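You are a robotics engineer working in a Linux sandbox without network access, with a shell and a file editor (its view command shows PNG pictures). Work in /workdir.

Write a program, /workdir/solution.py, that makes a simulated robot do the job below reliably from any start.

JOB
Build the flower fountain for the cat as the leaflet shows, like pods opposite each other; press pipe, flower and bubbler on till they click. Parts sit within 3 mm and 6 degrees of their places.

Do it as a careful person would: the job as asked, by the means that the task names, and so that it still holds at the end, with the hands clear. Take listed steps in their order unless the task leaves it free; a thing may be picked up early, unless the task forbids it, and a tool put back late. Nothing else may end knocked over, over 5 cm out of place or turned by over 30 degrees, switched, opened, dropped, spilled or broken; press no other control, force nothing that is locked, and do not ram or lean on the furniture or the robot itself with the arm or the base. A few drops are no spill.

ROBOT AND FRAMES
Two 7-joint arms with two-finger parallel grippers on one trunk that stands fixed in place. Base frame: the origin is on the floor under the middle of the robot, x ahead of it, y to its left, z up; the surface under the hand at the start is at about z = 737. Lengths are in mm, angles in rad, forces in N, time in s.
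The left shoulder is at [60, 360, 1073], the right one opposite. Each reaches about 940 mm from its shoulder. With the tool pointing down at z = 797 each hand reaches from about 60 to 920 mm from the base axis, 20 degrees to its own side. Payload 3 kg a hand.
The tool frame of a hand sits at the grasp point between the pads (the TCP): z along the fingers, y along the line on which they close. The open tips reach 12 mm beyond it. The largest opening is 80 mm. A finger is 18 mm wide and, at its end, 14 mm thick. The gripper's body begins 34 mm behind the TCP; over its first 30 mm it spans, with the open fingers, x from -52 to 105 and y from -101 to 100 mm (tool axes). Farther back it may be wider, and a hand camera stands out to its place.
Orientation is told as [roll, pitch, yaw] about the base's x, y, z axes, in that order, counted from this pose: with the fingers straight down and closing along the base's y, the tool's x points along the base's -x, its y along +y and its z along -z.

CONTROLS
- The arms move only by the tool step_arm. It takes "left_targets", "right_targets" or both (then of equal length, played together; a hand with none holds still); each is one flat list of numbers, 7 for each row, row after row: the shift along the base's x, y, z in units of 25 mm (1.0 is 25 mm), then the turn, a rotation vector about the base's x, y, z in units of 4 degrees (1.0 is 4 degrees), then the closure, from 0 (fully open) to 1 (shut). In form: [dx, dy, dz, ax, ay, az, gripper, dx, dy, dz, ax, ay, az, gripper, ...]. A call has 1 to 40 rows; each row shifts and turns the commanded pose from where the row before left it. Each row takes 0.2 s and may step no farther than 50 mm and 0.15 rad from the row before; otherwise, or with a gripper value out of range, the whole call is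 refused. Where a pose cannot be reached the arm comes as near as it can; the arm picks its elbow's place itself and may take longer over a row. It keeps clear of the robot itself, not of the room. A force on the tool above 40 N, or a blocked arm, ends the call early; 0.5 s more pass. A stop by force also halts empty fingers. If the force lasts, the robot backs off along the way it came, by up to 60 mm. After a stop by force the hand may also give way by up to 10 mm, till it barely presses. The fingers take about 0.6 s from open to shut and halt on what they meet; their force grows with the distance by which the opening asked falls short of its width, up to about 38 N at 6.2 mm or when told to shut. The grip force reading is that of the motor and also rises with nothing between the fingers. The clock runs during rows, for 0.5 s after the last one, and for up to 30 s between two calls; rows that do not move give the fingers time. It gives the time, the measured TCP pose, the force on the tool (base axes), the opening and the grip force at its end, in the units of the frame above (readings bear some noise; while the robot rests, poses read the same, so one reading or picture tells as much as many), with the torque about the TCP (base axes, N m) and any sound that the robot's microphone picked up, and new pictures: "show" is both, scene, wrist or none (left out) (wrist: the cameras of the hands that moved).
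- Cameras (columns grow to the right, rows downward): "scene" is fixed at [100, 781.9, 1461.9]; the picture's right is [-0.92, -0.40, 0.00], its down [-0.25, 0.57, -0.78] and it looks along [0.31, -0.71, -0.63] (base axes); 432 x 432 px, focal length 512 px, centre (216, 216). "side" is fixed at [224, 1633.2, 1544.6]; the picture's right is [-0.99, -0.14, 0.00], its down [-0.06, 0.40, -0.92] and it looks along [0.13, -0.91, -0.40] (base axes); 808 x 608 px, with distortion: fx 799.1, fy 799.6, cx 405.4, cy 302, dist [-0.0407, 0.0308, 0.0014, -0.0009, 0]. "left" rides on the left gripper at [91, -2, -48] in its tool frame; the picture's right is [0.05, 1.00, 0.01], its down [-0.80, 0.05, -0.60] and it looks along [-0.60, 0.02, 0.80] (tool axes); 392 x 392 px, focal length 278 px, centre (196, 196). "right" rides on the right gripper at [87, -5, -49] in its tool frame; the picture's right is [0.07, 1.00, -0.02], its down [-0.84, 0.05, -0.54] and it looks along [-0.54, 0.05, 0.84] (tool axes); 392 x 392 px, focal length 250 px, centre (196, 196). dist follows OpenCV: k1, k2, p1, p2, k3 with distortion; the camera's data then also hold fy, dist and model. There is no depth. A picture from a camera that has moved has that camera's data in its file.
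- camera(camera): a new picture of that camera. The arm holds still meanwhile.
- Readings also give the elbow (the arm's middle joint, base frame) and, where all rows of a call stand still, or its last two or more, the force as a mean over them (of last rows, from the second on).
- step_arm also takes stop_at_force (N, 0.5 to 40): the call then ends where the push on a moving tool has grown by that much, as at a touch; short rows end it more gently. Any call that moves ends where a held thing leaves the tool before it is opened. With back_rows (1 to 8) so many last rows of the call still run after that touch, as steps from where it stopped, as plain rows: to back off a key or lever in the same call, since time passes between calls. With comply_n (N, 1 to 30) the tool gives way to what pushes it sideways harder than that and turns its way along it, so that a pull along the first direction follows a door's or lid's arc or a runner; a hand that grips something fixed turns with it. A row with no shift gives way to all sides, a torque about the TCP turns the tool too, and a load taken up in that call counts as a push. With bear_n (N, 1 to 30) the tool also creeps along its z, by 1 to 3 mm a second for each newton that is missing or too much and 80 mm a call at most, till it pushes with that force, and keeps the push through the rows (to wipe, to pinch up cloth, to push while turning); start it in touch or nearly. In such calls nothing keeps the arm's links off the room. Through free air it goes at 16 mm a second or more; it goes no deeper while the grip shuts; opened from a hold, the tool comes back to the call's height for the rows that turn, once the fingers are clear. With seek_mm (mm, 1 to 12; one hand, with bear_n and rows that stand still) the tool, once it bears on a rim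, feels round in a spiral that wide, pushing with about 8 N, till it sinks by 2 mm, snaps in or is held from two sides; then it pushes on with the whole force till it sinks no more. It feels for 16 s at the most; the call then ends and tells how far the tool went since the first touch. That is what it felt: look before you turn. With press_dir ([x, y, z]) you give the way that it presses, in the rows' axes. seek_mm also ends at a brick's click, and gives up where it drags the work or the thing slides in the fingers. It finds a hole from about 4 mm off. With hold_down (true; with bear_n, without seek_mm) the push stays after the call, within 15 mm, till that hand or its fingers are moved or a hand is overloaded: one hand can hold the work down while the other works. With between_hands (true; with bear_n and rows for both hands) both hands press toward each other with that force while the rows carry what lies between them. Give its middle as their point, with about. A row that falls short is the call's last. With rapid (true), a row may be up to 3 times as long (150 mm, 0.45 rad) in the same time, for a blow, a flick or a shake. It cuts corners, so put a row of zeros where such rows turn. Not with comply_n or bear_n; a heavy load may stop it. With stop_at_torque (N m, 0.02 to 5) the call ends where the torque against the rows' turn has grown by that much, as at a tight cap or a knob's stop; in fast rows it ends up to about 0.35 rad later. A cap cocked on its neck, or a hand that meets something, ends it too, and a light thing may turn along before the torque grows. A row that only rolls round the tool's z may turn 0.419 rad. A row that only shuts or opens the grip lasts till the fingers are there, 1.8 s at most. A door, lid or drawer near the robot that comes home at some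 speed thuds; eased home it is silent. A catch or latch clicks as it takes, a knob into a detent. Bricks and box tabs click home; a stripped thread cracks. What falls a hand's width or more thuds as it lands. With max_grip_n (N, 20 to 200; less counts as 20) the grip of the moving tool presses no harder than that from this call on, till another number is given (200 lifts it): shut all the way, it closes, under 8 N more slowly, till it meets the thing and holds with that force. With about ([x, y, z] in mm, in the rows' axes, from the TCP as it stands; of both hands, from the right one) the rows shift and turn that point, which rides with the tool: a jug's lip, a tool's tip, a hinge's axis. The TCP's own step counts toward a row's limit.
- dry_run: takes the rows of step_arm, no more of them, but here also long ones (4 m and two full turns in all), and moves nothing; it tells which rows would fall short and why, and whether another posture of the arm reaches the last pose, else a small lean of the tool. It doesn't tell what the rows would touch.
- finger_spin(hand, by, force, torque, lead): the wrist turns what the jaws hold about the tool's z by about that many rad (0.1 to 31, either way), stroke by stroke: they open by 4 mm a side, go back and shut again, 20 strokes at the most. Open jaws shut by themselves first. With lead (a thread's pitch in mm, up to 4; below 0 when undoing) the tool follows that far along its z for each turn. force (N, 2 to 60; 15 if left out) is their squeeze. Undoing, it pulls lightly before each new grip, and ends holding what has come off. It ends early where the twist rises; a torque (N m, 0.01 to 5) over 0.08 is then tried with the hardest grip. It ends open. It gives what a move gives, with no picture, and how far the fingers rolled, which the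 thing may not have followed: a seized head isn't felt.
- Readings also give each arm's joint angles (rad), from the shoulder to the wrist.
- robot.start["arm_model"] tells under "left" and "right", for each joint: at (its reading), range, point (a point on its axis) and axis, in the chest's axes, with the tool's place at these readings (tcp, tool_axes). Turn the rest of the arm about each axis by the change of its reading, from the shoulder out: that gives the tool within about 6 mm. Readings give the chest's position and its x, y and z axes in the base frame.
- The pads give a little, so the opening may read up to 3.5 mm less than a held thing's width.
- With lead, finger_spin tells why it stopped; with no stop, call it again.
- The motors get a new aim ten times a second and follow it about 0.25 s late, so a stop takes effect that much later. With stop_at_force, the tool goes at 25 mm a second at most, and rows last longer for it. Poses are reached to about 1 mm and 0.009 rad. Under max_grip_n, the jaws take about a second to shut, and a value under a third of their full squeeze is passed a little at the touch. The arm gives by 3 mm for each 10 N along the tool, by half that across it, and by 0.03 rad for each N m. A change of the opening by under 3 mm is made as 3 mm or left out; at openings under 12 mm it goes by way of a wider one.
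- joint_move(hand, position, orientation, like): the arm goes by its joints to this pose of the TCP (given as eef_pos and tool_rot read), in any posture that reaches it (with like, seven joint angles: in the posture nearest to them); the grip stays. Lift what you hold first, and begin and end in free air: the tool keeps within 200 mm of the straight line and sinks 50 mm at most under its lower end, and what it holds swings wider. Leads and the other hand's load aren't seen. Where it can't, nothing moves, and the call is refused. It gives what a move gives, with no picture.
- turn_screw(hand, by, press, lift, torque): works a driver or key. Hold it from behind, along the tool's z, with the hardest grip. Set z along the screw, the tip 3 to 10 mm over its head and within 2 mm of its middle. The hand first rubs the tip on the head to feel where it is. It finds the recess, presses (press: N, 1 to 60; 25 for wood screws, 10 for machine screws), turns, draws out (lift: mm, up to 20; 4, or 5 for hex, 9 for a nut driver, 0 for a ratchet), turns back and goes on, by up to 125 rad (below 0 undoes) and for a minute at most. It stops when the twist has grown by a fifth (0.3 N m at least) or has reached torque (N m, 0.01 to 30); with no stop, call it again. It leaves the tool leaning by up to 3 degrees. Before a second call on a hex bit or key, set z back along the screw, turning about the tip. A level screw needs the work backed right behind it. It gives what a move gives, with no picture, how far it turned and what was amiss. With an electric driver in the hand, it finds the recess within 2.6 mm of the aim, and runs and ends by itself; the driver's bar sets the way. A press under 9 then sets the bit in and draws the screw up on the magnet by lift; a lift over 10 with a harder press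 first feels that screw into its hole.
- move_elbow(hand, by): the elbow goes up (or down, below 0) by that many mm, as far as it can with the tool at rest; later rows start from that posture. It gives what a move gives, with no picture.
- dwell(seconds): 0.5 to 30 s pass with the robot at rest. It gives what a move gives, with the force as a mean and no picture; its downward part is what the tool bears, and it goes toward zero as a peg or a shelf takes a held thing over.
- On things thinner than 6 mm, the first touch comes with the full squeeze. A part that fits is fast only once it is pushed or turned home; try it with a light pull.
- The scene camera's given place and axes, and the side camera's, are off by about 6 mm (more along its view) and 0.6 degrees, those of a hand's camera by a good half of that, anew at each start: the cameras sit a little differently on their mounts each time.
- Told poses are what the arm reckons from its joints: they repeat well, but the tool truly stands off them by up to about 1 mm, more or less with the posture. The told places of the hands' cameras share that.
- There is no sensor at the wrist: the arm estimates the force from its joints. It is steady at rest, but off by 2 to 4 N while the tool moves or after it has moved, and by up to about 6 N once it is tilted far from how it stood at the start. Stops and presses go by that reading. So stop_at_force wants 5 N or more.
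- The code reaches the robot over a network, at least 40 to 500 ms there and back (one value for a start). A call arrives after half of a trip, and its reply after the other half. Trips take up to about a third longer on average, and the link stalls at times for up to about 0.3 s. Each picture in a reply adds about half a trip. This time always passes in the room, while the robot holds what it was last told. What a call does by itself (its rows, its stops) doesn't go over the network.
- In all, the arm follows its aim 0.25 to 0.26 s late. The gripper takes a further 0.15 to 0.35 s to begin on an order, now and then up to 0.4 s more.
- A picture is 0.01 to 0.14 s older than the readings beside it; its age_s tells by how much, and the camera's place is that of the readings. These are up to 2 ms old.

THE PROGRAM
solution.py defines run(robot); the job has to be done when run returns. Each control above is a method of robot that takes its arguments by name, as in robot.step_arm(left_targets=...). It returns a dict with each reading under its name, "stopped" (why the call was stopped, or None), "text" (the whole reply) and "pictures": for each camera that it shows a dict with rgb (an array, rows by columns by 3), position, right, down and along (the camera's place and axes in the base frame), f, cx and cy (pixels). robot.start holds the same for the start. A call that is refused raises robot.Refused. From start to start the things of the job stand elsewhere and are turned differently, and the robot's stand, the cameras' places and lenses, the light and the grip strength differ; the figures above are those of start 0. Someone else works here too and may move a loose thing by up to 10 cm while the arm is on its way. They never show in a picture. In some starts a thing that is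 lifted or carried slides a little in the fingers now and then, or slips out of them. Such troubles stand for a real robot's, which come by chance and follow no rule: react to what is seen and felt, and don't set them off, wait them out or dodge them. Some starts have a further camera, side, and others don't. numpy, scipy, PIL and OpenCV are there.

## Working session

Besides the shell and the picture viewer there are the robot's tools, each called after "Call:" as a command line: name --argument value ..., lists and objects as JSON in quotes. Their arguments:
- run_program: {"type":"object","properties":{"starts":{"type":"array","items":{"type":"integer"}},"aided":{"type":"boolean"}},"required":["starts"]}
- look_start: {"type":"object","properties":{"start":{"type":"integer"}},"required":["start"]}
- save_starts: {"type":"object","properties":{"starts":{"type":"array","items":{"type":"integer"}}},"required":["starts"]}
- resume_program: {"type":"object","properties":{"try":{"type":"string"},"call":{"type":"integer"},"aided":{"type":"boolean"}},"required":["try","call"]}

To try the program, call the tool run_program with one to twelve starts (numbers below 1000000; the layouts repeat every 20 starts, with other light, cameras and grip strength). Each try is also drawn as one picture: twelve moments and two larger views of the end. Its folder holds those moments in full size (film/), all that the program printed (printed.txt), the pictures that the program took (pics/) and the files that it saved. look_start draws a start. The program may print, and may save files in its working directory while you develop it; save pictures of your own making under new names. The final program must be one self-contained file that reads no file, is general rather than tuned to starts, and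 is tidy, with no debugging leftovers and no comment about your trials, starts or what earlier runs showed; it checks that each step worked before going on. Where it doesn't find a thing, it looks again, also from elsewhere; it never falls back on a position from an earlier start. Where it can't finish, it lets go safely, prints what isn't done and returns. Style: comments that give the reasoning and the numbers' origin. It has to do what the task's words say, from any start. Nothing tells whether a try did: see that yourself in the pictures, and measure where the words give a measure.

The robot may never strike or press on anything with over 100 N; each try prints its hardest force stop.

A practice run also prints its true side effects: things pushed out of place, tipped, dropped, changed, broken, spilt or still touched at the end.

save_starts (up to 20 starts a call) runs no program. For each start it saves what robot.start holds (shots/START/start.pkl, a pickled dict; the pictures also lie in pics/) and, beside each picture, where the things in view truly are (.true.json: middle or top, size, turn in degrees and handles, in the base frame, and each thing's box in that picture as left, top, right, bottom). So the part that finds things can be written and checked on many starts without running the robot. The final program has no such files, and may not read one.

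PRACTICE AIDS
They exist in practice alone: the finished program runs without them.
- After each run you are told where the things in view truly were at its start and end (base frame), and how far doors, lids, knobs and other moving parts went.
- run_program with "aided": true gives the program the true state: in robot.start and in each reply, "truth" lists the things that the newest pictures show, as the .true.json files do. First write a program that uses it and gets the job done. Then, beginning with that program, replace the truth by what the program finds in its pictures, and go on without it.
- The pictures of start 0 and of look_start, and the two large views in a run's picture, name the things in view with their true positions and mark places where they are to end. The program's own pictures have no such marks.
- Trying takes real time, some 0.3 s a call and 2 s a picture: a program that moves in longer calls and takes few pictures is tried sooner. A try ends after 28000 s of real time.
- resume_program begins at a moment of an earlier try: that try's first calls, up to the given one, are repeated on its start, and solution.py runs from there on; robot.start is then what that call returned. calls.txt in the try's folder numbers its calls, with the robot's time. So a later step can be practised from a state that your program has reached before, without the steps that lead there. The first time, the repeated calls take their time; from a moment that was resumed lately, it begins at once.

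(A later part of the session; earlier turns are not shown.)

View /workdir/v/m.png

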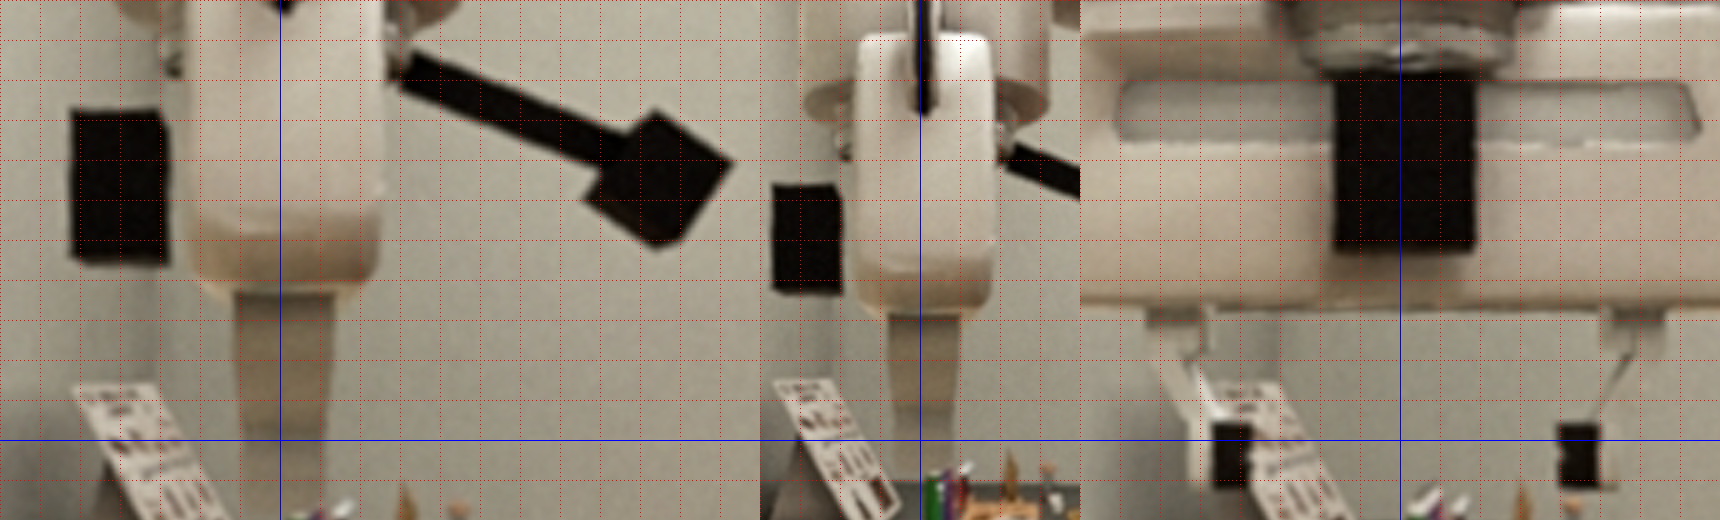

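```bash
cd /workdir && ls -la . src runs
```

```text
.:
total 96
drwxr-xr-x  8 agent agent  4096 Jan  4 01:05 .
drwxr-xr-x 22 root  root   4096 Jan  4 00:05 ..
-rw-r--r--  1 agent agent  3991 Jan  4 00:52 lib0.py
-rw-r--r--  1 agent agent  1121 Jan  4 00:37 m1.py
-rw-r--r--  1 agent agent  2223 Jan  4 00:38 m2.py
-rw-r--r--  1 agent agent  3073 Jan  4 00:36 meas.py
-rw-r--r--  1 agent agent   625 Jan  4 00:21 mont.py
drwxr-xr-x  2 agent agent  4096 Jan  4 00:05 pics
drwxr-xr-x  9 agent agent  4096 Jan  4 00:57 runs
drwxr-xr-x 42 agent agent  4096 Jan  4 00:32 shots
-rw-r--r--  1 agent agent 32282 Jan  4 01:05 solution.py
drwxr-xr-x  2 agent agent  4096 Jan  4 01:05 src
drwxr-xr-x  3 agent agent  4096 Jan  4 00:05 start0
-rw-r--r--  1 agent agent   742 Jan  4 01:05 t_plan.py
-rw-r--r--  1 agent agent   663 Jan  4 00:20 tools_truth.py
drwxr-xr-x  2 agent agent  4096 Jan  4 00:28 v

runs:
total 36
drwxr-xr-x 9 agent agent 4096 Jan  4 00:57 .
drwxr-xr-x 8 agent agent 4096 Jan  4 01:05 ..
drwxr-xr-x 4 agent agent 4096 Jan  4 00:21 002_start0
drwxr-xr-x 3 agent agent 4096 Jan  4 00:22 003_start7
drwxr-xr-x 4 agent agent 4096 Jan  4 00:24 004_start0
drwxr-xr-x 4 agent agent 4096 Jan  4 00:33 006_start0
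drwxr-xr-x 4 agent agent 4096 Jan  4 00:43 007_start0
drwxr-xr-x 4 agent agent 4096 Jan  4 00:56 008_start0
drwxr-xr-x 4 agent agent 4096 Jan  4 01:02 009_start0

src:
total 44
drwxr-xr-x 2 agent agent  4096 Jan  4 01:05 .
drwxr-xr-x 8 agent agent  4096 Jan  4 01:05 ..
-rw-r--r-- 1 agent agent  8779 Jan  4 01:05 10_parts.py
-rw-r--r-- 1 agent agent 11967 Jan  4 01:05 30_arm.py
-rw-r--r-- 1 agent agent 11536 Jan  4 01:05 aided_job.py
```

```bash
cd /workdir && cat src/10_parts.py
```

```text
"""Builds the cat's flower fountain in the order of its leaflet.

The hand cameras are first calibrated on the basin. Then, part by part: look at
the fountain, look at the part, grip it, check how it sits in the fingers, feel
it into its seat, and look whether it is there. Lengths are in mm, angles in rad.
"""
import math
from dataclasses import dataclass, field

import cv2
import numpy as np
from scipy.optimize import least_squares
from scipy.spatial import ConvexHull
from scipy.spatial.transform import Rotation

TURN = 2 * math.pi
DEG = math.pi / 180
UP = np.array([0.0, 0.0, 1.0])


class Setback(Exception):
    """A step did not work out; it may be tried again after a new look."""


# ---------------------------------------------------------------- geometry

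def frame(at=(0, 0, 0), yaw=0.0, pitch=0.0, spin=0.0):
    """A 4 x 4 pose: spun about its own z, pitched about y, then turned about z."""
    pose = np.eye(4)
    pose[:3, :3] = Rotation.from_euler("ZYZ", [yaw, pitch, spin]).as_matrix()
    pose[:3, 3] = at
    return pose


def moved(pose, points):
    return points @ pose[:3, :3].T + pose[:3, 3]


def wrapped(angle, period=TURN):
    return (angle + period / 2) % period - period / 2


def unit(vectors):
    return vectors / np.maximum(np.linalg.norm(vectors, axis=-1, keepdims=True), 1e-9)


def heading(angle):
    return np.array([math.cos(angle), math.sin(angle), 0.0])


def turns(count, first=0.0):
    return first + np.arange(count) * TURN / count


def lathed(*profile, sides=32):
    """Corners of a convex turned body, from the (radius, height) pairs of its profile."""
    return np.array([r * heading(a) + z * UP for r, z in profile for a in turns(sides)])


def block(xs, ys, zs):
    return np.array([(x, y, z) for x in xs for y in ys for z in zs], float)


def wall(inner, outer, low, high, pieces=24):
    """A round wall, cut into convex pieces."""
    return [np.array([r * heading(a + step) + z * UP for r in (inner, outer)
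                      for z in (low, high) for step in (0, TURN / pieces)])
            for a in turns(pieces)]


def rosette(count, middle, length, width, low, high):
    """Leaves or petals: flat ovals round the axis, the first one along x."""
    oval = lathed((1, low), (1, high), sides=16) * [length / 2, width / 2, 1] + [middle, 0, 0]
    return [moved(frame(yaw=a), oval) for a in turns(count)]


# A mark is a row of: point on a crisp edge, the edge's direction (anticlockwise
# from above), and whether the inner side is the lighter one.
LIGHT, DARK, EITHER = 1, -1, 0


def circle_marks(radius, height, inside, count=48, at=(0, 0, 0)):
    return np.array([[*(radius * heading(a) + height * UP + at), *heading(a + TURN / 4), inside]
                     for a in turns(count)])


def oblong_marks(x0, x1, half_width, height, inside, spacing=3.5):
    corners = block((x0, x1), (-half_width, half_width), (height,))[[0, 2, 3, 1]]
    rows = []
    for start, end in zip(corners, np.roll(corners, -1, axis=0)):
        length = np.linalg.norm(end - start)
        along = (end - start) / length
        for s in np.linspace(3, length - 3, int(length / spacing)):
            rows.append([*(start + s * along), *along, inside])
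    return np.array(rows)


# ------------------------------------------------------------------- parts
# Sizes are those of the kit, measured in calibrated close-ups. Each part's
# origin is the middle of its foot, with z up as it sits in the fountain.

@dataclass(eq=False)
class Kind:
    name: str
    colour: str
    solids: list                # convex pieces, as arrays of corners
    marks: list = field(default_factory=list)
    symmetry: int = 0           # it looks the same this often in a turn; 0 if round
    keyed: bool = False         # its seat takes it at those turns only
    seat: float = 0.0           # height of its foot over the table when built in
    entry: float = 0.0          # height of its foot where it first meets its guide
    clicks: bool = False
    grip_height: float = 0.0    # of the TCP over its foot
    grip_width: float = 0.0
    grip_sides: int = 24        # the fingers can close on it at this many turns
    leans: tuple = (0, 15, -15, 30, 45)     # of the hand against its axis, degrees

    def __post_init__(self):
        self.marks = np.vstack(self.marks) if self.marks else np.zeros((0, 7))
        self.corners = np.vstack(self.solids)
        self.faces = [np.unique(ConvexHull(s).equations.round(5), axis=0) for s in self.solids]
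        self.radius = np.hypot(*self.corners[:, :2].T).max()
        self.height = self.corners[:, 2].max()


FOAM_BAY = 36.8         # from the basin's middle to that of a foam bay
CUPS = [48 * heading(a) for a in turns(4, TURN / 8)]    # in the carrier
PIPE_TOP = 132          # over the table, once the pipe is on the pump
PIPE_PLATE = 8          # thickness of the plate on which the pipe is laid out

BASIN = Kind(
    "basin", "teal",
    wall(80, 86, 0, 52) + [lathed((80, 0), (80, 6))],
    [circle_marks(85.5, 52, EITHER, 80), circle_marks(79.6, 51.2, DARK, 80),
     oblong_marks(-50.8, 50.8, 22, 14.6, LIGHT), oblong_marks(-22.5, 22.5, 17.5, 13.6, DARK),
     oblong_marks(27.25, 46.3, 17.5, 13.6, DARK), oblong_marks(-46.3, -27.25, 17.5, 13.6, DARK)],
    symmetry=2)
PUMP = Kind(
    "pump", "black",
    [block((-22, 22), (-17, 17), (0, 30)), lathed((5, 30), (5, 40.5), (3.8, 42))],
    symmetry=2, keyed=True, seat=6, entry=14.6, grip_height=24, grip_width=34, grip_sides=2)
FOAM = Kind(
    "foam block", "blue", [block((-9, 9), (-17, 17), (0, 28))],
    symmetry=2, keyed=True, seat=6, entry=14.6, grip_height=23.5, grip_width=34, grip_sides=2)
PIPE = Kind(
    "pipe", "grey", [lathed((8, 0), (8, 86)), lathed((6, 86), (6, 95), (5, 96))],
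    [circle_marks(3.3, 96.2, DARK, 24)],
    seat=36, entry=48, clicks=True, grip_height=76, grip_width=16)
# The pipe comes 54 mm out of the seated carrier's hub, more than fits under the
# palm, so the hand leans far enough for the pipe to pass on the camera's side.
CARRIER = Kind(
    "filter carrier", "white",
    wall(81.6, 85, 7, 34) + [lathed((79, 0), (82, 7), (82, 10)), lathed((15, 10), (15, 33))],
    [circle_marks(8.75, 32.8, DARK), circle_marks(15, 32.8, EITHER),
     circle_marks(85.1, 33.7, LIGHT, 80)]
    + [circle_marks(20.6, 17.3, DARK, 32, cup) for cup in CUPS]
    + [circle_marks(24, 18.7, LIGHT, 32, cup) for cup in CUPS],
    symmetry=4, seat=45, entry=PIPE_TOP, grip_height=28, grip_width=30, grip_sides=4, leans=(40,))
POD = dict(solids=[lathed((19, 0), (20, 1), (20, 21), (19, 22))],
           seat=55, entry=64, grip_height=23.5, grip_width=40)
CHARCOAL = Kind("charcoal pod", "black", **POD)
RESIN = Kind("resin pod", "orange", **POD)
DISH = Kind(
    "drinking dish", "white",
    wall(85, 89, 7, 19.5) + [lathed((80, 0), (85, 7), (85, 10)), lathed((14, 10), (14, 30))],
    [circle_marks(8.6, 30, DARK)]
    + [circle_marks(2, 10.3, DARK, 8, 68 * heading(a)) for a in turns(24)],
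    symmetry=24, seat=72, entry=PIPE_TOP, grip_height=31, grip_width=28, leans=(0, 15, 30, 40))
COLLAR = Kind(
    "leaf collar", "green", [lathed((12.5, 0), (12.5, 17))] + rosette(5, 19, 18, 12, 5.5, 8.5),
    [circle_marks(8.4, 17, DARK), circle_marks(12.5, 17, LIGHT)],
    symmetry=5, seat=102, entry=PIPE_TOP, grip_height=22, grip_width=25, grip_sides=20)
FLOWER = Kind(
    "flower", "pink", [lathed((11, 0), (11, 22))] + rosette(8, 18.5, 19, 13, 17.5, 20.5),
    [circle_marks(6.3, 21, DARK), circle_marks(11, 22, LIGHT)],
    symmetry=8, seat=122, entry=PIPE_TOP, clicks=True, grip_height=19, grip_width=56, grip_sides=8)
BUBBLER = Kind(
    "bubbler", "yellow",
    [lathed((5, 0), (6, 1), (6, 8)), lathed((10.3, 8), (10.3, 17), (7.5, 20), (3, 21.5))],
    seat=136, entry=144, clicks=True, grip_height=21, grip_width=20.5)

# The leaflet's panels 2 to 9.
STEPS = [PUMP, FOAM, FOAM, PIPE, CARRIER, CHARCOAL, RESIN, CHARCOAL, RESIN,
         DISH, COLLAR, FLOWER, BUBBLER]

# The leaflet's stand: a wedge whose front edge lies on the table along y.
LEAFLET = Kind("leaflet", "white", [np.array(
    [(x, y, z) for y in (-210, 210) for x, z in ((0, 0), (193, 0), (186, 265))], float)])


@dataclass(eq=False)
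class Thing:
    kind: Kind
    pose: np.ndarray

    @property
    def foot(self):
        return self.pose[:3, 3]

    @property
    def middle(self):
        return moved(self.pose, UP * self.kind.height / 2)

    @property
    def yaw(self):
        return math.atan2(self.pose[1, 0], self.pose[0, 0])

    @property
    def tilt(self):
        return math.acos(np.clip(self.pose[2, 2], -1, 1))

    @property
    def corners(self):
        return moved(self.pose, self.kind.corners)

    @property
    def solids(self):
        return [moved(self.pose, solid) for solid in self.kind.solids]
```

```bash
cd /workdir && cat src/30_arm.py
```

```text
# ------------------------------------------------------- room for the hand
# A stance is (x, y, z, yaw, pitch) of the TCP. The fingers always close along a
# level line; a positive pitch lifts the camera's side of the hand.

FINGERS_DOWN = np.diag([-1.0, 1.0, -1.0, 1.0])
FULL_OPENING = 80.0


def tool_pose(stance):
    return frame(stance[:3], stance[3], stance[4]) @ FINGERS_DOWN


def raised(stance, by):
    return np.add(stance, [0, 0, by, 0, 0])


def box_skin(xs, ys, zs, spacing):
    """Points all over the surface of a box."""
    axes = [np.linspace(a, b, math.ceil(abs(b - a) / spacing) + 1) for a, b in (xs, ys, zs)]
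    points = block(*axes)
    return points[((points == points.min(0)) | (points == points.max(0))).any(1)]


# The hand in tool axes, from the robot's data and a picture of it.
HAND_SKIN = np.vstack([
    box_skin((-21, 21), (-102, 102), (-50, -34), 6),        # palm
    box_skin((-29, 29), (-104, 104), (-100, -50), 8),
    box_skin((-53, -29), (-19, 19), (-86, -43), 6),         # box on its back
    box_skin((70, 110), (-22, 22), (-76, -32), 6),          # camera, with the bracket's play
    box_skin((29, 70), (-8, 8), (-100, -72), 6),            # camera stalk
    box_skin((-48, 48), (-92, 92), (-165, -100), 14),       # flange and its grip
    box_skin((-70, 70), (-70, 70), (-290, -165), 20)])      # wrist


def finger_boxes(opening):
    """Each finger: its tip, and its shank, which stands farther out."""
    half = opening / 2
    return [box for side in (-1, 1) for box in (
        ((-9, 9), (side * half, side * (half + 14.5)), (-8, 12)),
        ((-10, 10), (side * (half + 5), side * (half + 21)), (-20, -8)),
        ((-11, 11), (side * (half + 10), side * (half + 27)), (-34, -20)))]


def hand_skin(opening):
    return np.vstack([HAND_SKIN] + [box_skin(*box, 4) for box in finger_boxes(opening)])


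def part_skin(kind):
    """Points on a part's outline and underside, close enough that the pipe can't slip between."""
    return np.vstack([kind.corners * [s, s, 1]
                      for s in np.linspace(0, 1, math.ceil(kind.radius / 10) + 1)])


class Relief:
    """Height map of the table and of what stands on it.

    All things count as solid down to the table, so where the hand is clear, the
    way straight up from there is clear too.
    """
    CELL = 1.5
    ORIGIN = np.array([0.0, -1000.0])
    SHAPE = (1334, 900)         # y, x: more than both arms reach

    def __init__(self, things, table):
        self.grown = {}
        self.heights = np.full(self.SHAPE, table, np.float32)
        solids = [piece for thing in things for piece in self.pieces(thing)]
        for solid in sorted(solids, key=lambda s: s[:, 2].max()):
            cells = np.round((solid[:, :2] - self.ORIGIN) / self.CELL).astype(np.int32)
            cv2.fillConvexPoly(self.heights, cv2.convexHull(cells), float(solid[:, 2].max()))

    @staticmethod
    def pieces(thing):
        if thing.kind is not LEAFLET:
            return thing.solids
        # The slope as stairs, set 8 mm outward for the doubt about its place.
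        return [moved(thing.pose, block((z * 186 / 265 - 12, 205), (-220, 220), (z,)))
                for z in range(5, 275, 5)]

    def lift_needed(self, points, margin):
        """How far the points must rise to keep that margin all round; negative if they do."""
        if margin not in self.grown:
            size = 2 * round(margin / self.CELL) + 1
            disc = cv2.getStructuringElement(cv2.MORPH_ELLIPSE, (size, size))
            self.grown[margin] = cv2.dilate(self.heights, disc)
        cells = np.round((points[:, :2] - self.ORIGIN) / self.CELL).astype(int)
        columns, rows = np.clip(cells, 0, np.array(self.SHAPE[::-1]) - 1).T
        return float((self.grown[margin][rows, columns] - points[:, 2]).max())

    def crowding(self, points):
        """A cost for standing there: 0 with room all round, infinite where it would touch."""
        for margin, over, cost in ((9, 3, 0.0), (6, 2.5, 0.5), (3, 2, 2.0), (1.5, 1, 5.0)):
            if self.lift_needed(points, margin) < -over:
                return cost
        return math.inf


# -------------------------------------------------------------------- arms

class Link:
    """The robot, with its latest readings."""

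    def __init__(self, robot):
        self.robot = robot
        self.readings = robot.start

    def call(self, control, **arguments):
        try:
            reply = getattr(self.robot, control)(**arguments)
        except self.robot.Refused as refusal:
            raise Setback(f"{control} was refused: {refusal}") from refusal
        if "left_eef_pos" in reply:
            self.readings = reply
        return reply


class Arm:
    ROW_MM, ROW_RAD, MOST_ROWS = 25.0, 4 * DEG, 40      # step_arm's units and limit
    # Link lengths, from the points of arm_model: shoulder to elbow, elbow to
    # wrist, and the wrist's offsets along and across the tool's axis.
    UPPER, FORE, WRIST_BACK, WRIST_ASIDE = 326.6, 392.8, 207.0, 88.0
    FORE_KINK = 0.212           # the forearm's roll axis dips this far under its line

    def __init__(self, link, name):
        self.link, self.name = link, name
        self.side = 1 if name == "left" else -1
        start = link.robot.start
        model = start["arm_model"][name]
        self.shoulder = np.add(start["chest position"], model["point"][0])
        self.twist_range = sorted(self.side * limit for limit in model["range"][6])
        self.opening = FULL_OPENING     # as last told
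        self.mount_error = np.eye(4)    # of its camera, found by calibration
        self.held = None                # a Thing, with its pose in tool axes

    def reading(self, name):
        return self.link.readings[f"{self.name}_{name}"]

    @property
    def pose(self):
        pose = frame(self.reading("eef_pos"))
        pose[:3, :3] = Rotation.from_euler("xyz", self.reading("tool_rot")).as_matrix()
        return pose @ FINGERS_DOWN

    @property
    def stance(self):
        _, pitch, yaw = self.reading("tool_rot")
        return np.array([*self.reading("eef_pos"), yaw, pitch])

    @property
    def width(self):
        return self.reading("width")

    def skin(self):
        """Points on the hand and on what it holds, in tool axes."""
        if self.held is None:
            return hand_skin(max(self.width, self.opening))
        return np.vstack([hand_skin(self.width), moved(self.held.pose, part_skin(self.held.kind))])

    def bearing(self, point):
        return math.atan2(point[1] - self.shoulder[1], point[0] - self.shoulder[0])

    def polar(self, stance):
        """Bearing and distance from the shoulder, height, twist within the wrist's range, pitch."""
        bearing, middle = self.bearing(stance), np.mean(self.twist_range)
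        return np.array([bearing, math.dist(stance[:2], self.shoulder[:2]), stance[2],
                         middle + wrapped(stance[3] - bearing - middle), stance[4]])

    def path(self, start, end, step_mm, step_rad):
        """Stances from start to end on an arc round the shoulder, which stays in reach."""
        a, b = self.polar(start), self.polar(end)
        change = b - a
        length = np.linalg.norm(change[:3] * [max(a[1], b[1]), 1, 1])
        angle = math.hypot(change[0] + change[3], change[4])
        count = max(1, math.ceil(length / step_mm), math.ceil(angle / step_rad))
        return [np.array([*(self.shoulder + radius * heading(bearing))[:2], z, bearing + twist, pitch])
                for bearing, radius, z, twist, pitch in np.linspace(a, b, count + 1)[1:]]

    def strain(self, stance):
        """A cost for nearness to the joints' limits with the elbow up; infinite out of reach."""
        pose = tool_pose(stance)
        fingers, outward = pose[:3, 2], heading(self.bearing(stance))
        across = unit(outward - fingers * (outward @ fingers))
        offset = across
        for _ in range(3):      # the wrist's offset follows the forearm, and the forearm the wrist
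            wrist = pose[:3, 3] - self.WRIST_BACK * fingers - self.WRIST_ASIDE * offset - self.shoulder
            span = np.linalg.norm(wrist)
            cosine = (self.FORE ** 2 + span ** 2 - self.UPPER ** 2) / (2 * self.FORE * span)
            slope = math.asin(wrist[2] / span) - math.acos(np.clip(cosine, -1, 1)) - self.FORE_KINK
            forearm = math.cos(slope) * unit(wrist * [1, 1, 0]) + math.sin(slope) * UP
            bend = forearm @ across
            offset = unit(forearm - fingers * (forearm @ fingers) + across * max(0, 0.5 - bend))
        middle = np.mean(self.twist_range)
        twist = self.polar(stance)[3] + math.asin(np.clip(np.cross(across, offset) @ fingers, -1, 1))
        spare = [(self.UPPER + self.FORE - 6 - span) / 45,      # stretched
                 (span - 222) / 40,                             # folded: the elbow stops at 213 mm
                 (bend + 0.35) / 0.6,                           # wrist straight, then bent backward
                 (np.ptp(self.twist_range) / 2 - 0.08 - abs(twist - middle)) / 0.4]
        if min(spare) < 0:
            return math.inf
        return 3 * sum(max(0.0, 1 - s) ** 2 for s in spare)

    def rows(self, stances):
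        rows, last = [], self.pose
        for pose in map(tool_pose, stances):
            turn = Rotation.from_matrix(pose[:3, :3] @ last[:3, :3].T).as_rotvec()
            rows.append([*(pose[:3, 3] - last[:3, 3]) / self.ROW_MM, *turn / self.ROW_RAD])
            last = pose
        return rows

    def targets(self, rows):
        closure = float(np.clip(1 - self.opening / FULL_OPENING, 0, 1))
        return {f"{self.name}_targets": [float(v) for row in rows for v in (*row, closure)]}

    def step(self, rows, **options):
        return self.link.call("step_arm", **self.targets(rows), **options)

    def stay(self, rows=2, **options):
        return self.step([[0] * 6] * rows, **options)

    def reaches(self, stops):
        """Whether the robot says that it can go through these stances from where it is."""
        stances = [self.stance]
        for stop in stops:
            stances += self.path(stances[-1], stop, 200, 0.7)
        reply = self.link.call("dry_run", **self.targets(self.rows(stances[1:])[:self.MOST_ROWS]))
        return "fall short" not in reply["text"]

    def go(self, stops, step_mm=45.0):
        """Moves through free air, resting for a row at each stop so that no corner is cut."""
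        stances = [self.stance]
        for stop in stops:
            stances += self.path(stances[-1], stop, step_mm, 0.14) + [stop]
        stances = stances[1:-1]
        for first in range(0, len(stances), self.MOST_ROWS):
            leg = stances[first:first + self.MOST_ROWS]
            reply = self.step(self.rows(leg))
            if reply["stopped"] or math.dist(self.stance[:3], leg[-1][:3]) > 6:
                raise Setback(f"the {self.name} arm fell short: {reply['stopped'] or 'out of reach'}")

    def settle(self, stance, point=np.zeros(3)):
        """Nudges the hand till a point that rides with it is where the stance puts it."""
        goal = moved(tool_pose(stance), point)
        for _ in range(4):
            miss = goal - moved(self.pose, point)
            if np.linalg.norm(miss[:2]) < 0.35:     # about the least step that the joints take
                return
            self.step([[*miss / self.ROW_MM, 0, 0, 0]])

    def feel_down(self, height, force=7.0):
        """Lowers the TCP slowly to that height; tells whether it touched something first."""
        drop = self.stance[2] - height
        count = int(np.clip(math.ceil(drop / 3), 1, self.MOST_ROWS))
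        reply = self.step([[0, 0, -drop / count / self.ROW_MM, 0, 0, 0]] * count, stop_at_force=force)
        return reply

    def open(self, opening):
        self.opening = min(opening, FULL_OPENING)
        self.stay(1)

    def shut(self, force):
        self.opening = 0.0
        self.stay(2, max_grip_n=force)
```

```bash
cd /workdir && cat src/aided_job.py; cat t_plan.py; cat tools_truth.py; cat mont.py
```

```text
import pickle
np.set_printoptions(precision=1,suppress=True,linewidth=200)
NAMES={'fountain pump':PUMP,'pump foam block':FOAM,'riser pipe':PIPE,'filter carrier':CARRIER,'charcoal pod':CHARCOAL,'resin pod':RESIN,'drinking dish':DISH,'leaf collar':COLLAR,'flower spout':FLOWER,'spout bubbler':BUBBLER,'fountain basin':BASIN,'fountain leaflet':LEAFLET}
def from_truth(t):
    k=NAMES[t['name']]; yaw=t['yaw']*DEG; p=np.array([*t['centre'][:2],t['foot_top_z'][0]])
    if k is LEAFLET: yaw+=TURN/4; p=p-96.5*heading(yaw)
    if k is COLLAR: p=p-2.4*heading(yaw)
    return Thing(k,frame(p,yaw))
class Job:
    def __init__(s,robot):
        s.link=Link(robot); s.arms=[Arm(s.link,n) for n in('left','right')]; s.shots=[]
        s.truth=robot.start['truth']; s.built=[]
    def shot(s,arm,tag,thing=None):
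        r=s.link.call('camera',camera=arm.name); p=dict(r['pictures'][arm.name]); s.truth=r['truth']
        p['png']=cv2.imencode('.png',p.pop('rgb'))[1]
        p.update(tag=tag,hand=arm.name,truth=r['truth'],tool=arm.pose,w=arm.width,t=s.link.readings['time_s'],n=len(s.built),q=arm.reading('joint angles'),held=None if arm.held is None else arm.held.pose,thing=None if thing is None else (thing.kind.name,thing.pose))
        s.shots.append(p)
    def true(s,thing):
        return min((t for t in s.truth if NAMES.get(t['name']) is thing.kind),key=lambda t:math.dist(t['centre'],thing.middle))
    def relief(s,skip=None): return Relief([t for t in s.things if t is not skip],s.table)
    def route(s,arm,start,end,relief,skin,floor):
        z=max(start[2],end[2],floor)
        for st in [start]+arm.path(start,end,12,.12):
            z=max(z,st[2]+relief.lift_needed(moved(tool_pose(st),skin),12)+12)
        return [raised(start,z-start[2]),raised(end,z-end[2]),end]
    def travel(s,arm,end,skip=None):
        stops=s.route(arm,arm.stance,end,s.relief(skip),arm.skin(),s.table+(0 if arm.held else 130))
        if not arm.reaches(stops): print('NOREACH',arm.name,stops,arm.reading('joint angles')); raise Setback('no reach')
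        arm.go(stops,28 if arm.held else 45)
    def park(s,arm):
        p=arm.shoulder+450*heading(arm.side*.6); d=s.basin.foot-p
        yaw=arm.bearing(p)+np.clip(math.atan2(d[1],d[0])-arm.bearing(p),-2.6,2.6)
        st=np.array([p[0],p[1],s.table+270,yaw,-.2])
        if math.dist(st[:3],arm.stance[:3])>10: arm.opening=80; s.travel(arm,st)
    def other(s,arm): return s.arms[arm is s.arms[0]]
    def eye(s,target,yaw,pitch,dist,ang):
        R=tool_pose([0,0,0,yaw,pitch])[:3,:3]
        return np.array([*(target-R@(np.array([89,0,-51])+dist*np.array([-math.sin(ang),0,math.cos(ang)]))),yaw,pitch])
    def look(s,arm,target,dist,like,tag,thing=None):
        rel=s.relief(); skin=hand_skin(80); C=[]
        for dy in turns(12):
            for pitch in {like[4],0,.3,.55}:
                for off in(0,.2,.4):
                    ang=np.clip(pitch,.38,.62)+off
                    st=s.eye(target,like[3]+dy,pitch,dist,ang)
                    c=abs(wrapped(dy))*.7+abs(pitch-like[4])+2*abs(ang-pitch)+arm.strain(st)*.3+(5 if ang>.85 else 0)
                    if c<math.inf: C.append((c,st))
        D=[]
        for c,st in sorted(C,key=lambda c:c[0])[:40]:
            up=max(0,rel.lift_needed(moved(tool_pose(st),skin),12)+15); st=raised(st,up); D.append((c+up/30+arm.strain(st)*.1,st))
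        arm.opening=80
        for c,st in sorted(D,key=lambda c:c[0])[:6]:
            try: s.travel(arm,st)
            except Setback as e: print(e); continue
            return s.shot(arm,tag,thing)
        raise Setback('no look')
    def plan(s,thing,goals,relay=False):
        k=thing.kind; rel=s.relief(thing); O=[]; cache={}
        def cost(arm,st,opening,rise):
            key=(tuple(np.round([*st[:3],100*(st[3]%TURN),100*st[4]])),opening)
            if (arm.name,key) not in cache:
                c=max(arm.strain(st),arm.strain(raised(st,rise)))
                if c<math.inf:
                    if key not in cache: cache[key]=rel.crowding(moved(tool_pose(st),skins[opening]))
                    c+=cache[key]
                cache[arm.name,key]=c
            return cache[arm.name,key]
        skins={o:hand_skin(k.grip_width+o) for o in(14,7)}
        for arm in s.arms:
            for lean in k.leans:
                th=lean*DEG; h=k.grip_height+(12*math.cos(th)+9*abs(math.sin(th))-12)*(k not in(CARRIER,DISH,PIPE,FLOWER))
                for g in turns(k.grip_sides):
                    a=np.array([*(thing.foot+h*UP),thing.yaw+g,th]); ca=cost(arm,a,14,140)
                    if ca==math.inf: continue
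                    for goal,extra in goals:
                        b=np.array([*(goal.foot+h*UP),goal.yaw+g,th]); cb=cost(arm,b,7,max(30,s.table+170-b[2]))
                        if cb<math.inf: O.append((ca+cb+extra+abs(lean)/15+.1*abs(arm.polar(a)[3]-arm.polar(b)[3])+.05*abs(arm.polar(a)[3]),arm,a,b,goal))
        return sorted(O,key=lambda o:o[0])
    def seat(s,i):
        k=STEPS[i]; at=np.zeros(3); base=s.basin
        if k is FOAM: at=np.array([FOAM_BAY*(1 if i==1 else -1),0,0])
        if k in(CHARCOAL,RESIN): at=CUPS[i-5]; base=s.built[4]
        p=moved(base.pose,at); p[2]=s.table+k.seat
        n=k.symmetry or 24; n*=1+n%2
        return [(Thing(k,frame(p,s.basin.yaw+a)),0) for a in turns(n)]
    def log(s,arm,tag,r=None):
        ex=[l for l in (r['text'] if r else '').split('\n') if l and not l.startswith(('left','right','chest','time_s'))]
        print(' ',tag,s.link.readings['time_s'],arm.stance[:3],'F',arm.reading('contact_force'),'w',arm.width,arm.reading('grip_force'),[e[:170] for e in ex if 'as much as was asked' not in e] or '')
    def build(s,i):
        k=STEPS[i]; s.basin.pose=from_truth(s.true(s.basin)).pose
        thing=[t for t in s.things if t.kind is k and t not in s.built][0]
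        if s.true(thing)['tilt']>5: print('TILTED',s.true(thing)); return False
        thing.pose=from_truth(s.true(thing)).pose
        O=s.plan(thing,s.seat(i)); relay=not O
        if relay:
            rel=s.relief(thing); spots=[]
            hull=cv2.convexHull(np.float32(s.spots))
            for p in block(range(300,800,30),range(-300,300,30),(s.table,)):
                if cv2.pointPolygonTest(hull,tuple(p[:2]),True)>k.radius-20 and rel.lift_needed(part_skin(k)*[1,1,0]+p,30)<1: spots.append(p)
            spots.sort(key=lambda p:max(math.dist(p[:2],a.shoulder[:2]) for a in s.arms))
            O=s.plan(thing,[(Thing(k,frame(p,s.basin.yaw+a)),j*.2) for j,p in enumerate(spots[:4]) for a in turns(4)])
        if not O: raise Setback('no plan')
        c,arm,a,b,goal=O[0]; print(k.name,arm.name,'RELAY' if relay else '','cost %.1f'%c,'pick',a[:3],a[3:]/DEG,'place',b[3:]/DEG)
        s.park(s.other(arm))
        s.look(arm,s.basin.foot+UP*min(k.entry,110),170 if k.entry<110 else 140,b,'site')
        s.look(arm,thing.middle,max(130,2.3*k.radius,k.height*1.8),a,'part',thing)
        t=s.true(thing); new=from_truth(t)
        if math.dist(new.foot,thing.foot)>2: print('MOVED',thing.foot,t); thing.pose=new.pose; raise Setback('moved')
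        arm.opening=k.grip_width+14
        s.travel(arm,raised(a,thing.foot[2]+k.height+24-a[2])); arm.settle(np.r_[a[:2],arm.stance[2],a[3:]])
        r=arm.feel_down(a[2]); 
        if r['stopped']: s.log(arm,'DOWNSTOP',r)
        s.shot(arm,'open',thing)
        arm.shut(20 if k is FOAM else 200); s.log(arm,'grip')
        if not -10<arm.width-k.grip_width<2:
            print('MISSED',s.true(thing)); arm.open(k.grip_width+14); arm.go([raised(arm.stance,60)]); raise Setback('missed')
        hold=np.linalg.inv(arm.pose)@thing.pose; hold[1,3]-=moved(hold,UP*k.grip_height)[1]; arm.held=Thing(k,hold)
        s.shot(arm,'ref',thing)
        def inhand(tag):
            s.shot(arm,tag); exp=Thing(k,arm.pose@hold); t=s.true(exp); d=from_truth(t).foot-exp.foot
            if abs(d).max()>1.5 or t['tilt']>1: print('  INHAND',tag,d,t,'w',arm.width,'t',s.link.readings['time_s'])
            if arm.width<k.grip_width-11:
                arm.held=None; thing.pose=from_truth(t).pose; arm.open(80); raise Setback('DROPPED')
        arm.go([raised(arm.stance,28)],10); inhand('lift')
        entry=0 if relay else k.entry-k.seat
        s.travel(arm,raised(b,entry+14),thing); inhand('over')
        foot=hold[:3,3]; st=raised(b,entry+14); st[:2]+=(goal.foot-moved(tool_pose(st),foot))[:2]
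        arm.feel_down(st[2]-10); st[2]=arm.stance[2]; arm.settle(st,foot)
        gap=lambda: moved(arm.pose,foot)[2]-goal.foot[2]
        r=arm.feel_down(b[2]-4); s.log(arm,'touch gap %.1f'%gap(),r); snap='snap' in r['text']
        if gap()>2.5 and not relay:
            r=arm.stay(4,bear_n=12,seek_mm=3); s.log(arm,'SEEK gap %.1f'%gap(),r); snap|='snap' in r['text']
            if gap()>2.5: r=arm.feel_down(b[2]-4); s.log(arm,'touch gap %.1f'%gap(),r)
        if k.clicks and not relay and not snap and gap()<4:
            for f in(20,30):
                r=arm.stay(4,bear_n=f); s.log(arm,'press gap %.1f'%gap(),r)
                if 'snap' in r['text']: break
        if arm.reading('contact_force')[2]>5: arm.step([[0,0,.3*(arm.reading('contact_force')[2]-2)/25,0,0,0]])
        arm.open(k.grip_width+7); arm.held=None; thing.pose=goal.pose
        arm.go([raised(arm.stance,max(45,s.table+(150 if i>2 else 100)-arm.stance[2]))],15); s.shot(arm,'after',thing)
        t=s.true(thing); thing.pose=from_truth(t).pose; print('  RESULT',k.name,thing.foot-goal.foot,t['tilt'],'basin',from_truth(s.true(s.basin)).foot-s.basin.foot)
        if relay: raise Setback('relayed')
        s.built.append(thing); return True
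    def run(s):
        L,Rt=s.arms
        for arm in s.arms: arm.go([raised(arm.stance,max(0,1060-arm.stance[2]))])
        for arm in s.arms: arm.go([np.array([480,arm.side*430,1060,0,.55])])
        for arm in s.arms:
            for x,y,p in((480,430,.55),(480,130,.55),(600,130,.1),(600,430,.1)):
                arm.go([np.array([x,arm.side*y,1060,0,p])]); s.shot(arm,'survey')
        s.things=[from_truth(t) for t in s.truth if t['name'] in NAMES]; print(len(s.things),[t['name'] for t in s.truth if t['name'] not in NAMES])
        s.basin=[t for t in s.things if t.kind is BASIN][0]; s.table=s.basin.foot[2]; s.spots=[t.foot[:2] for t in s.things]
        if not any(t.kind is LEAFLET for t in s.things):
            ts=[t for p in s.shots for t in p['truth'] if 'leaflet' in t['name']]
            s.things.append(from_truth(ts[0]) if ts else Thing(LEAFLET,frame(s.basin.foot+[120,0,0])))
        for arm in s.arms:
            s.park(s.other(arm)); az=arm.bearing(s.basin.foot)
            for tw,pitch,d in((-1.5,0,170),(-1.5,.5,200),(0,-.2,240),(0,.1,170),(1.5,.5,200),(1.5,0,170),(3,.1,170),(3,.6,200)):
                st=s.eye(s.basin.foot+20*UP,az-arm.side*tw,pitch,d,.5)
                st=raised(st,max(0,s.relief().lift_needed(moved(tool_pose(st),arm.skin()),12)+15))
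                if arm.strain(st)==math.inf: print('cal skip',arm.name,tw,pitch); continue
                try: s.travel(arm,st); s.shot(arm,'cal')
                except Setback as e: print(e)
        for i in range(len(STEPS)):
            for n in range(4):
                try:
                    if not s.build(i): return
                    break
                except Setback as e:
                    print('SETBACK',e)
                    if any(a.held for a in s.arms): return
            else: return
def run(robot):
    j=Job(robot)
    try: j.run()
    finally: pickle.dump(j.shots,open('shots.pkl','wb')); print('BUILT',len(j.built)); print(' '*2000)
import time,pickle,sys
from solution import *
from tools_truth import truth
class R: pass
for st in list(range(20))+[27]:
    r=R(); r.start=pickle.load(open(f'shots/{st}/start.pkl','rb')); r.start['truth']=truth(st)
    s=Job(r); s.things=[from_truth(t) for t in s.truth]; s.basin=[t for t in s.things if t.kind is BASIN][0]; s.table=s.basin.foot[2]
    out=[];t0=time.time()
    for i,k in enumerate(STEPS):
        thing=[t for t in s.things if t.kind is k and t not in s.built][0]
        G=s.seat(i);O=s.plan(thing,G)
        out.append(f"{k.name[:4]}:"+(f"{O[0][1].name[0]}{O[0][0]:.0f}/{O[0][2][4]/DEG:.0f}" if O else 'NONE'))
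        thing.pose=G[0][0].pose; s.built.append(thing)
    print(st,' '.join(out),'%.0fs'%(time.time()-t0))
import json,glob,pickle,sys
def truth(s):
    T={}
    for f in sorted(glob.glob(f'shots/{s}/pics/*.true.json')):
        for t in json.load(open(f))['things']:
            T[(t['name'],tuple(t['centre']))]=t
    return sorted(T.values(),key=lambda t:t['name'])
if __name__=='__main__':
  for s in range(20):
    st=pickle.load(open(f'shots/{s}/start.pkl','rb'))
    print(s,st['left_eef_pos'],st['right_eef_pos'],[ (c,p['f']) for c,p in st['pictures'].items()], st['pictures']['scene']['position'])
    print('   ','; '.join(f"{t['name'].split()[-2][:4]+t['name'].split()[-1][:4]} {int(t['centre'][0])},{int(t['centre'][1])},{int(t['yaw'])}" for t in truth(s)))
import pickle,numpy as np,cv2,sys
from PIL import Image
def mont(ims,cols,path,scale=1):
    ims=[cv2.resize(i,None,fx=scale,fy=scale,interpolation=cv2.INTER_CUBIC) if scale!=1 else i for i in ims]
    while len(ims)%cols: ims.append(np.zeros_like(ims[0]))
    Image.fromarray(np.vstack([np.hstack(ims[i:i+cols]) for i in range(0,len(ims),cols)])).save(path)
if __name__=='__main__':
    S=pickle.load(open(sys.argv[1]+'/shots.pkl','rb'))
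    a,b=int(sys.argv[2]),int(sys.argv[3])
    mont([s['rgb'] for s in S[a:b]],int(sys.argv[4]),'v/m.png',float(sys.argv[5]))
    print([(i+a,s.get('tag')) for i,s in enumerate(S[a:b])])
```

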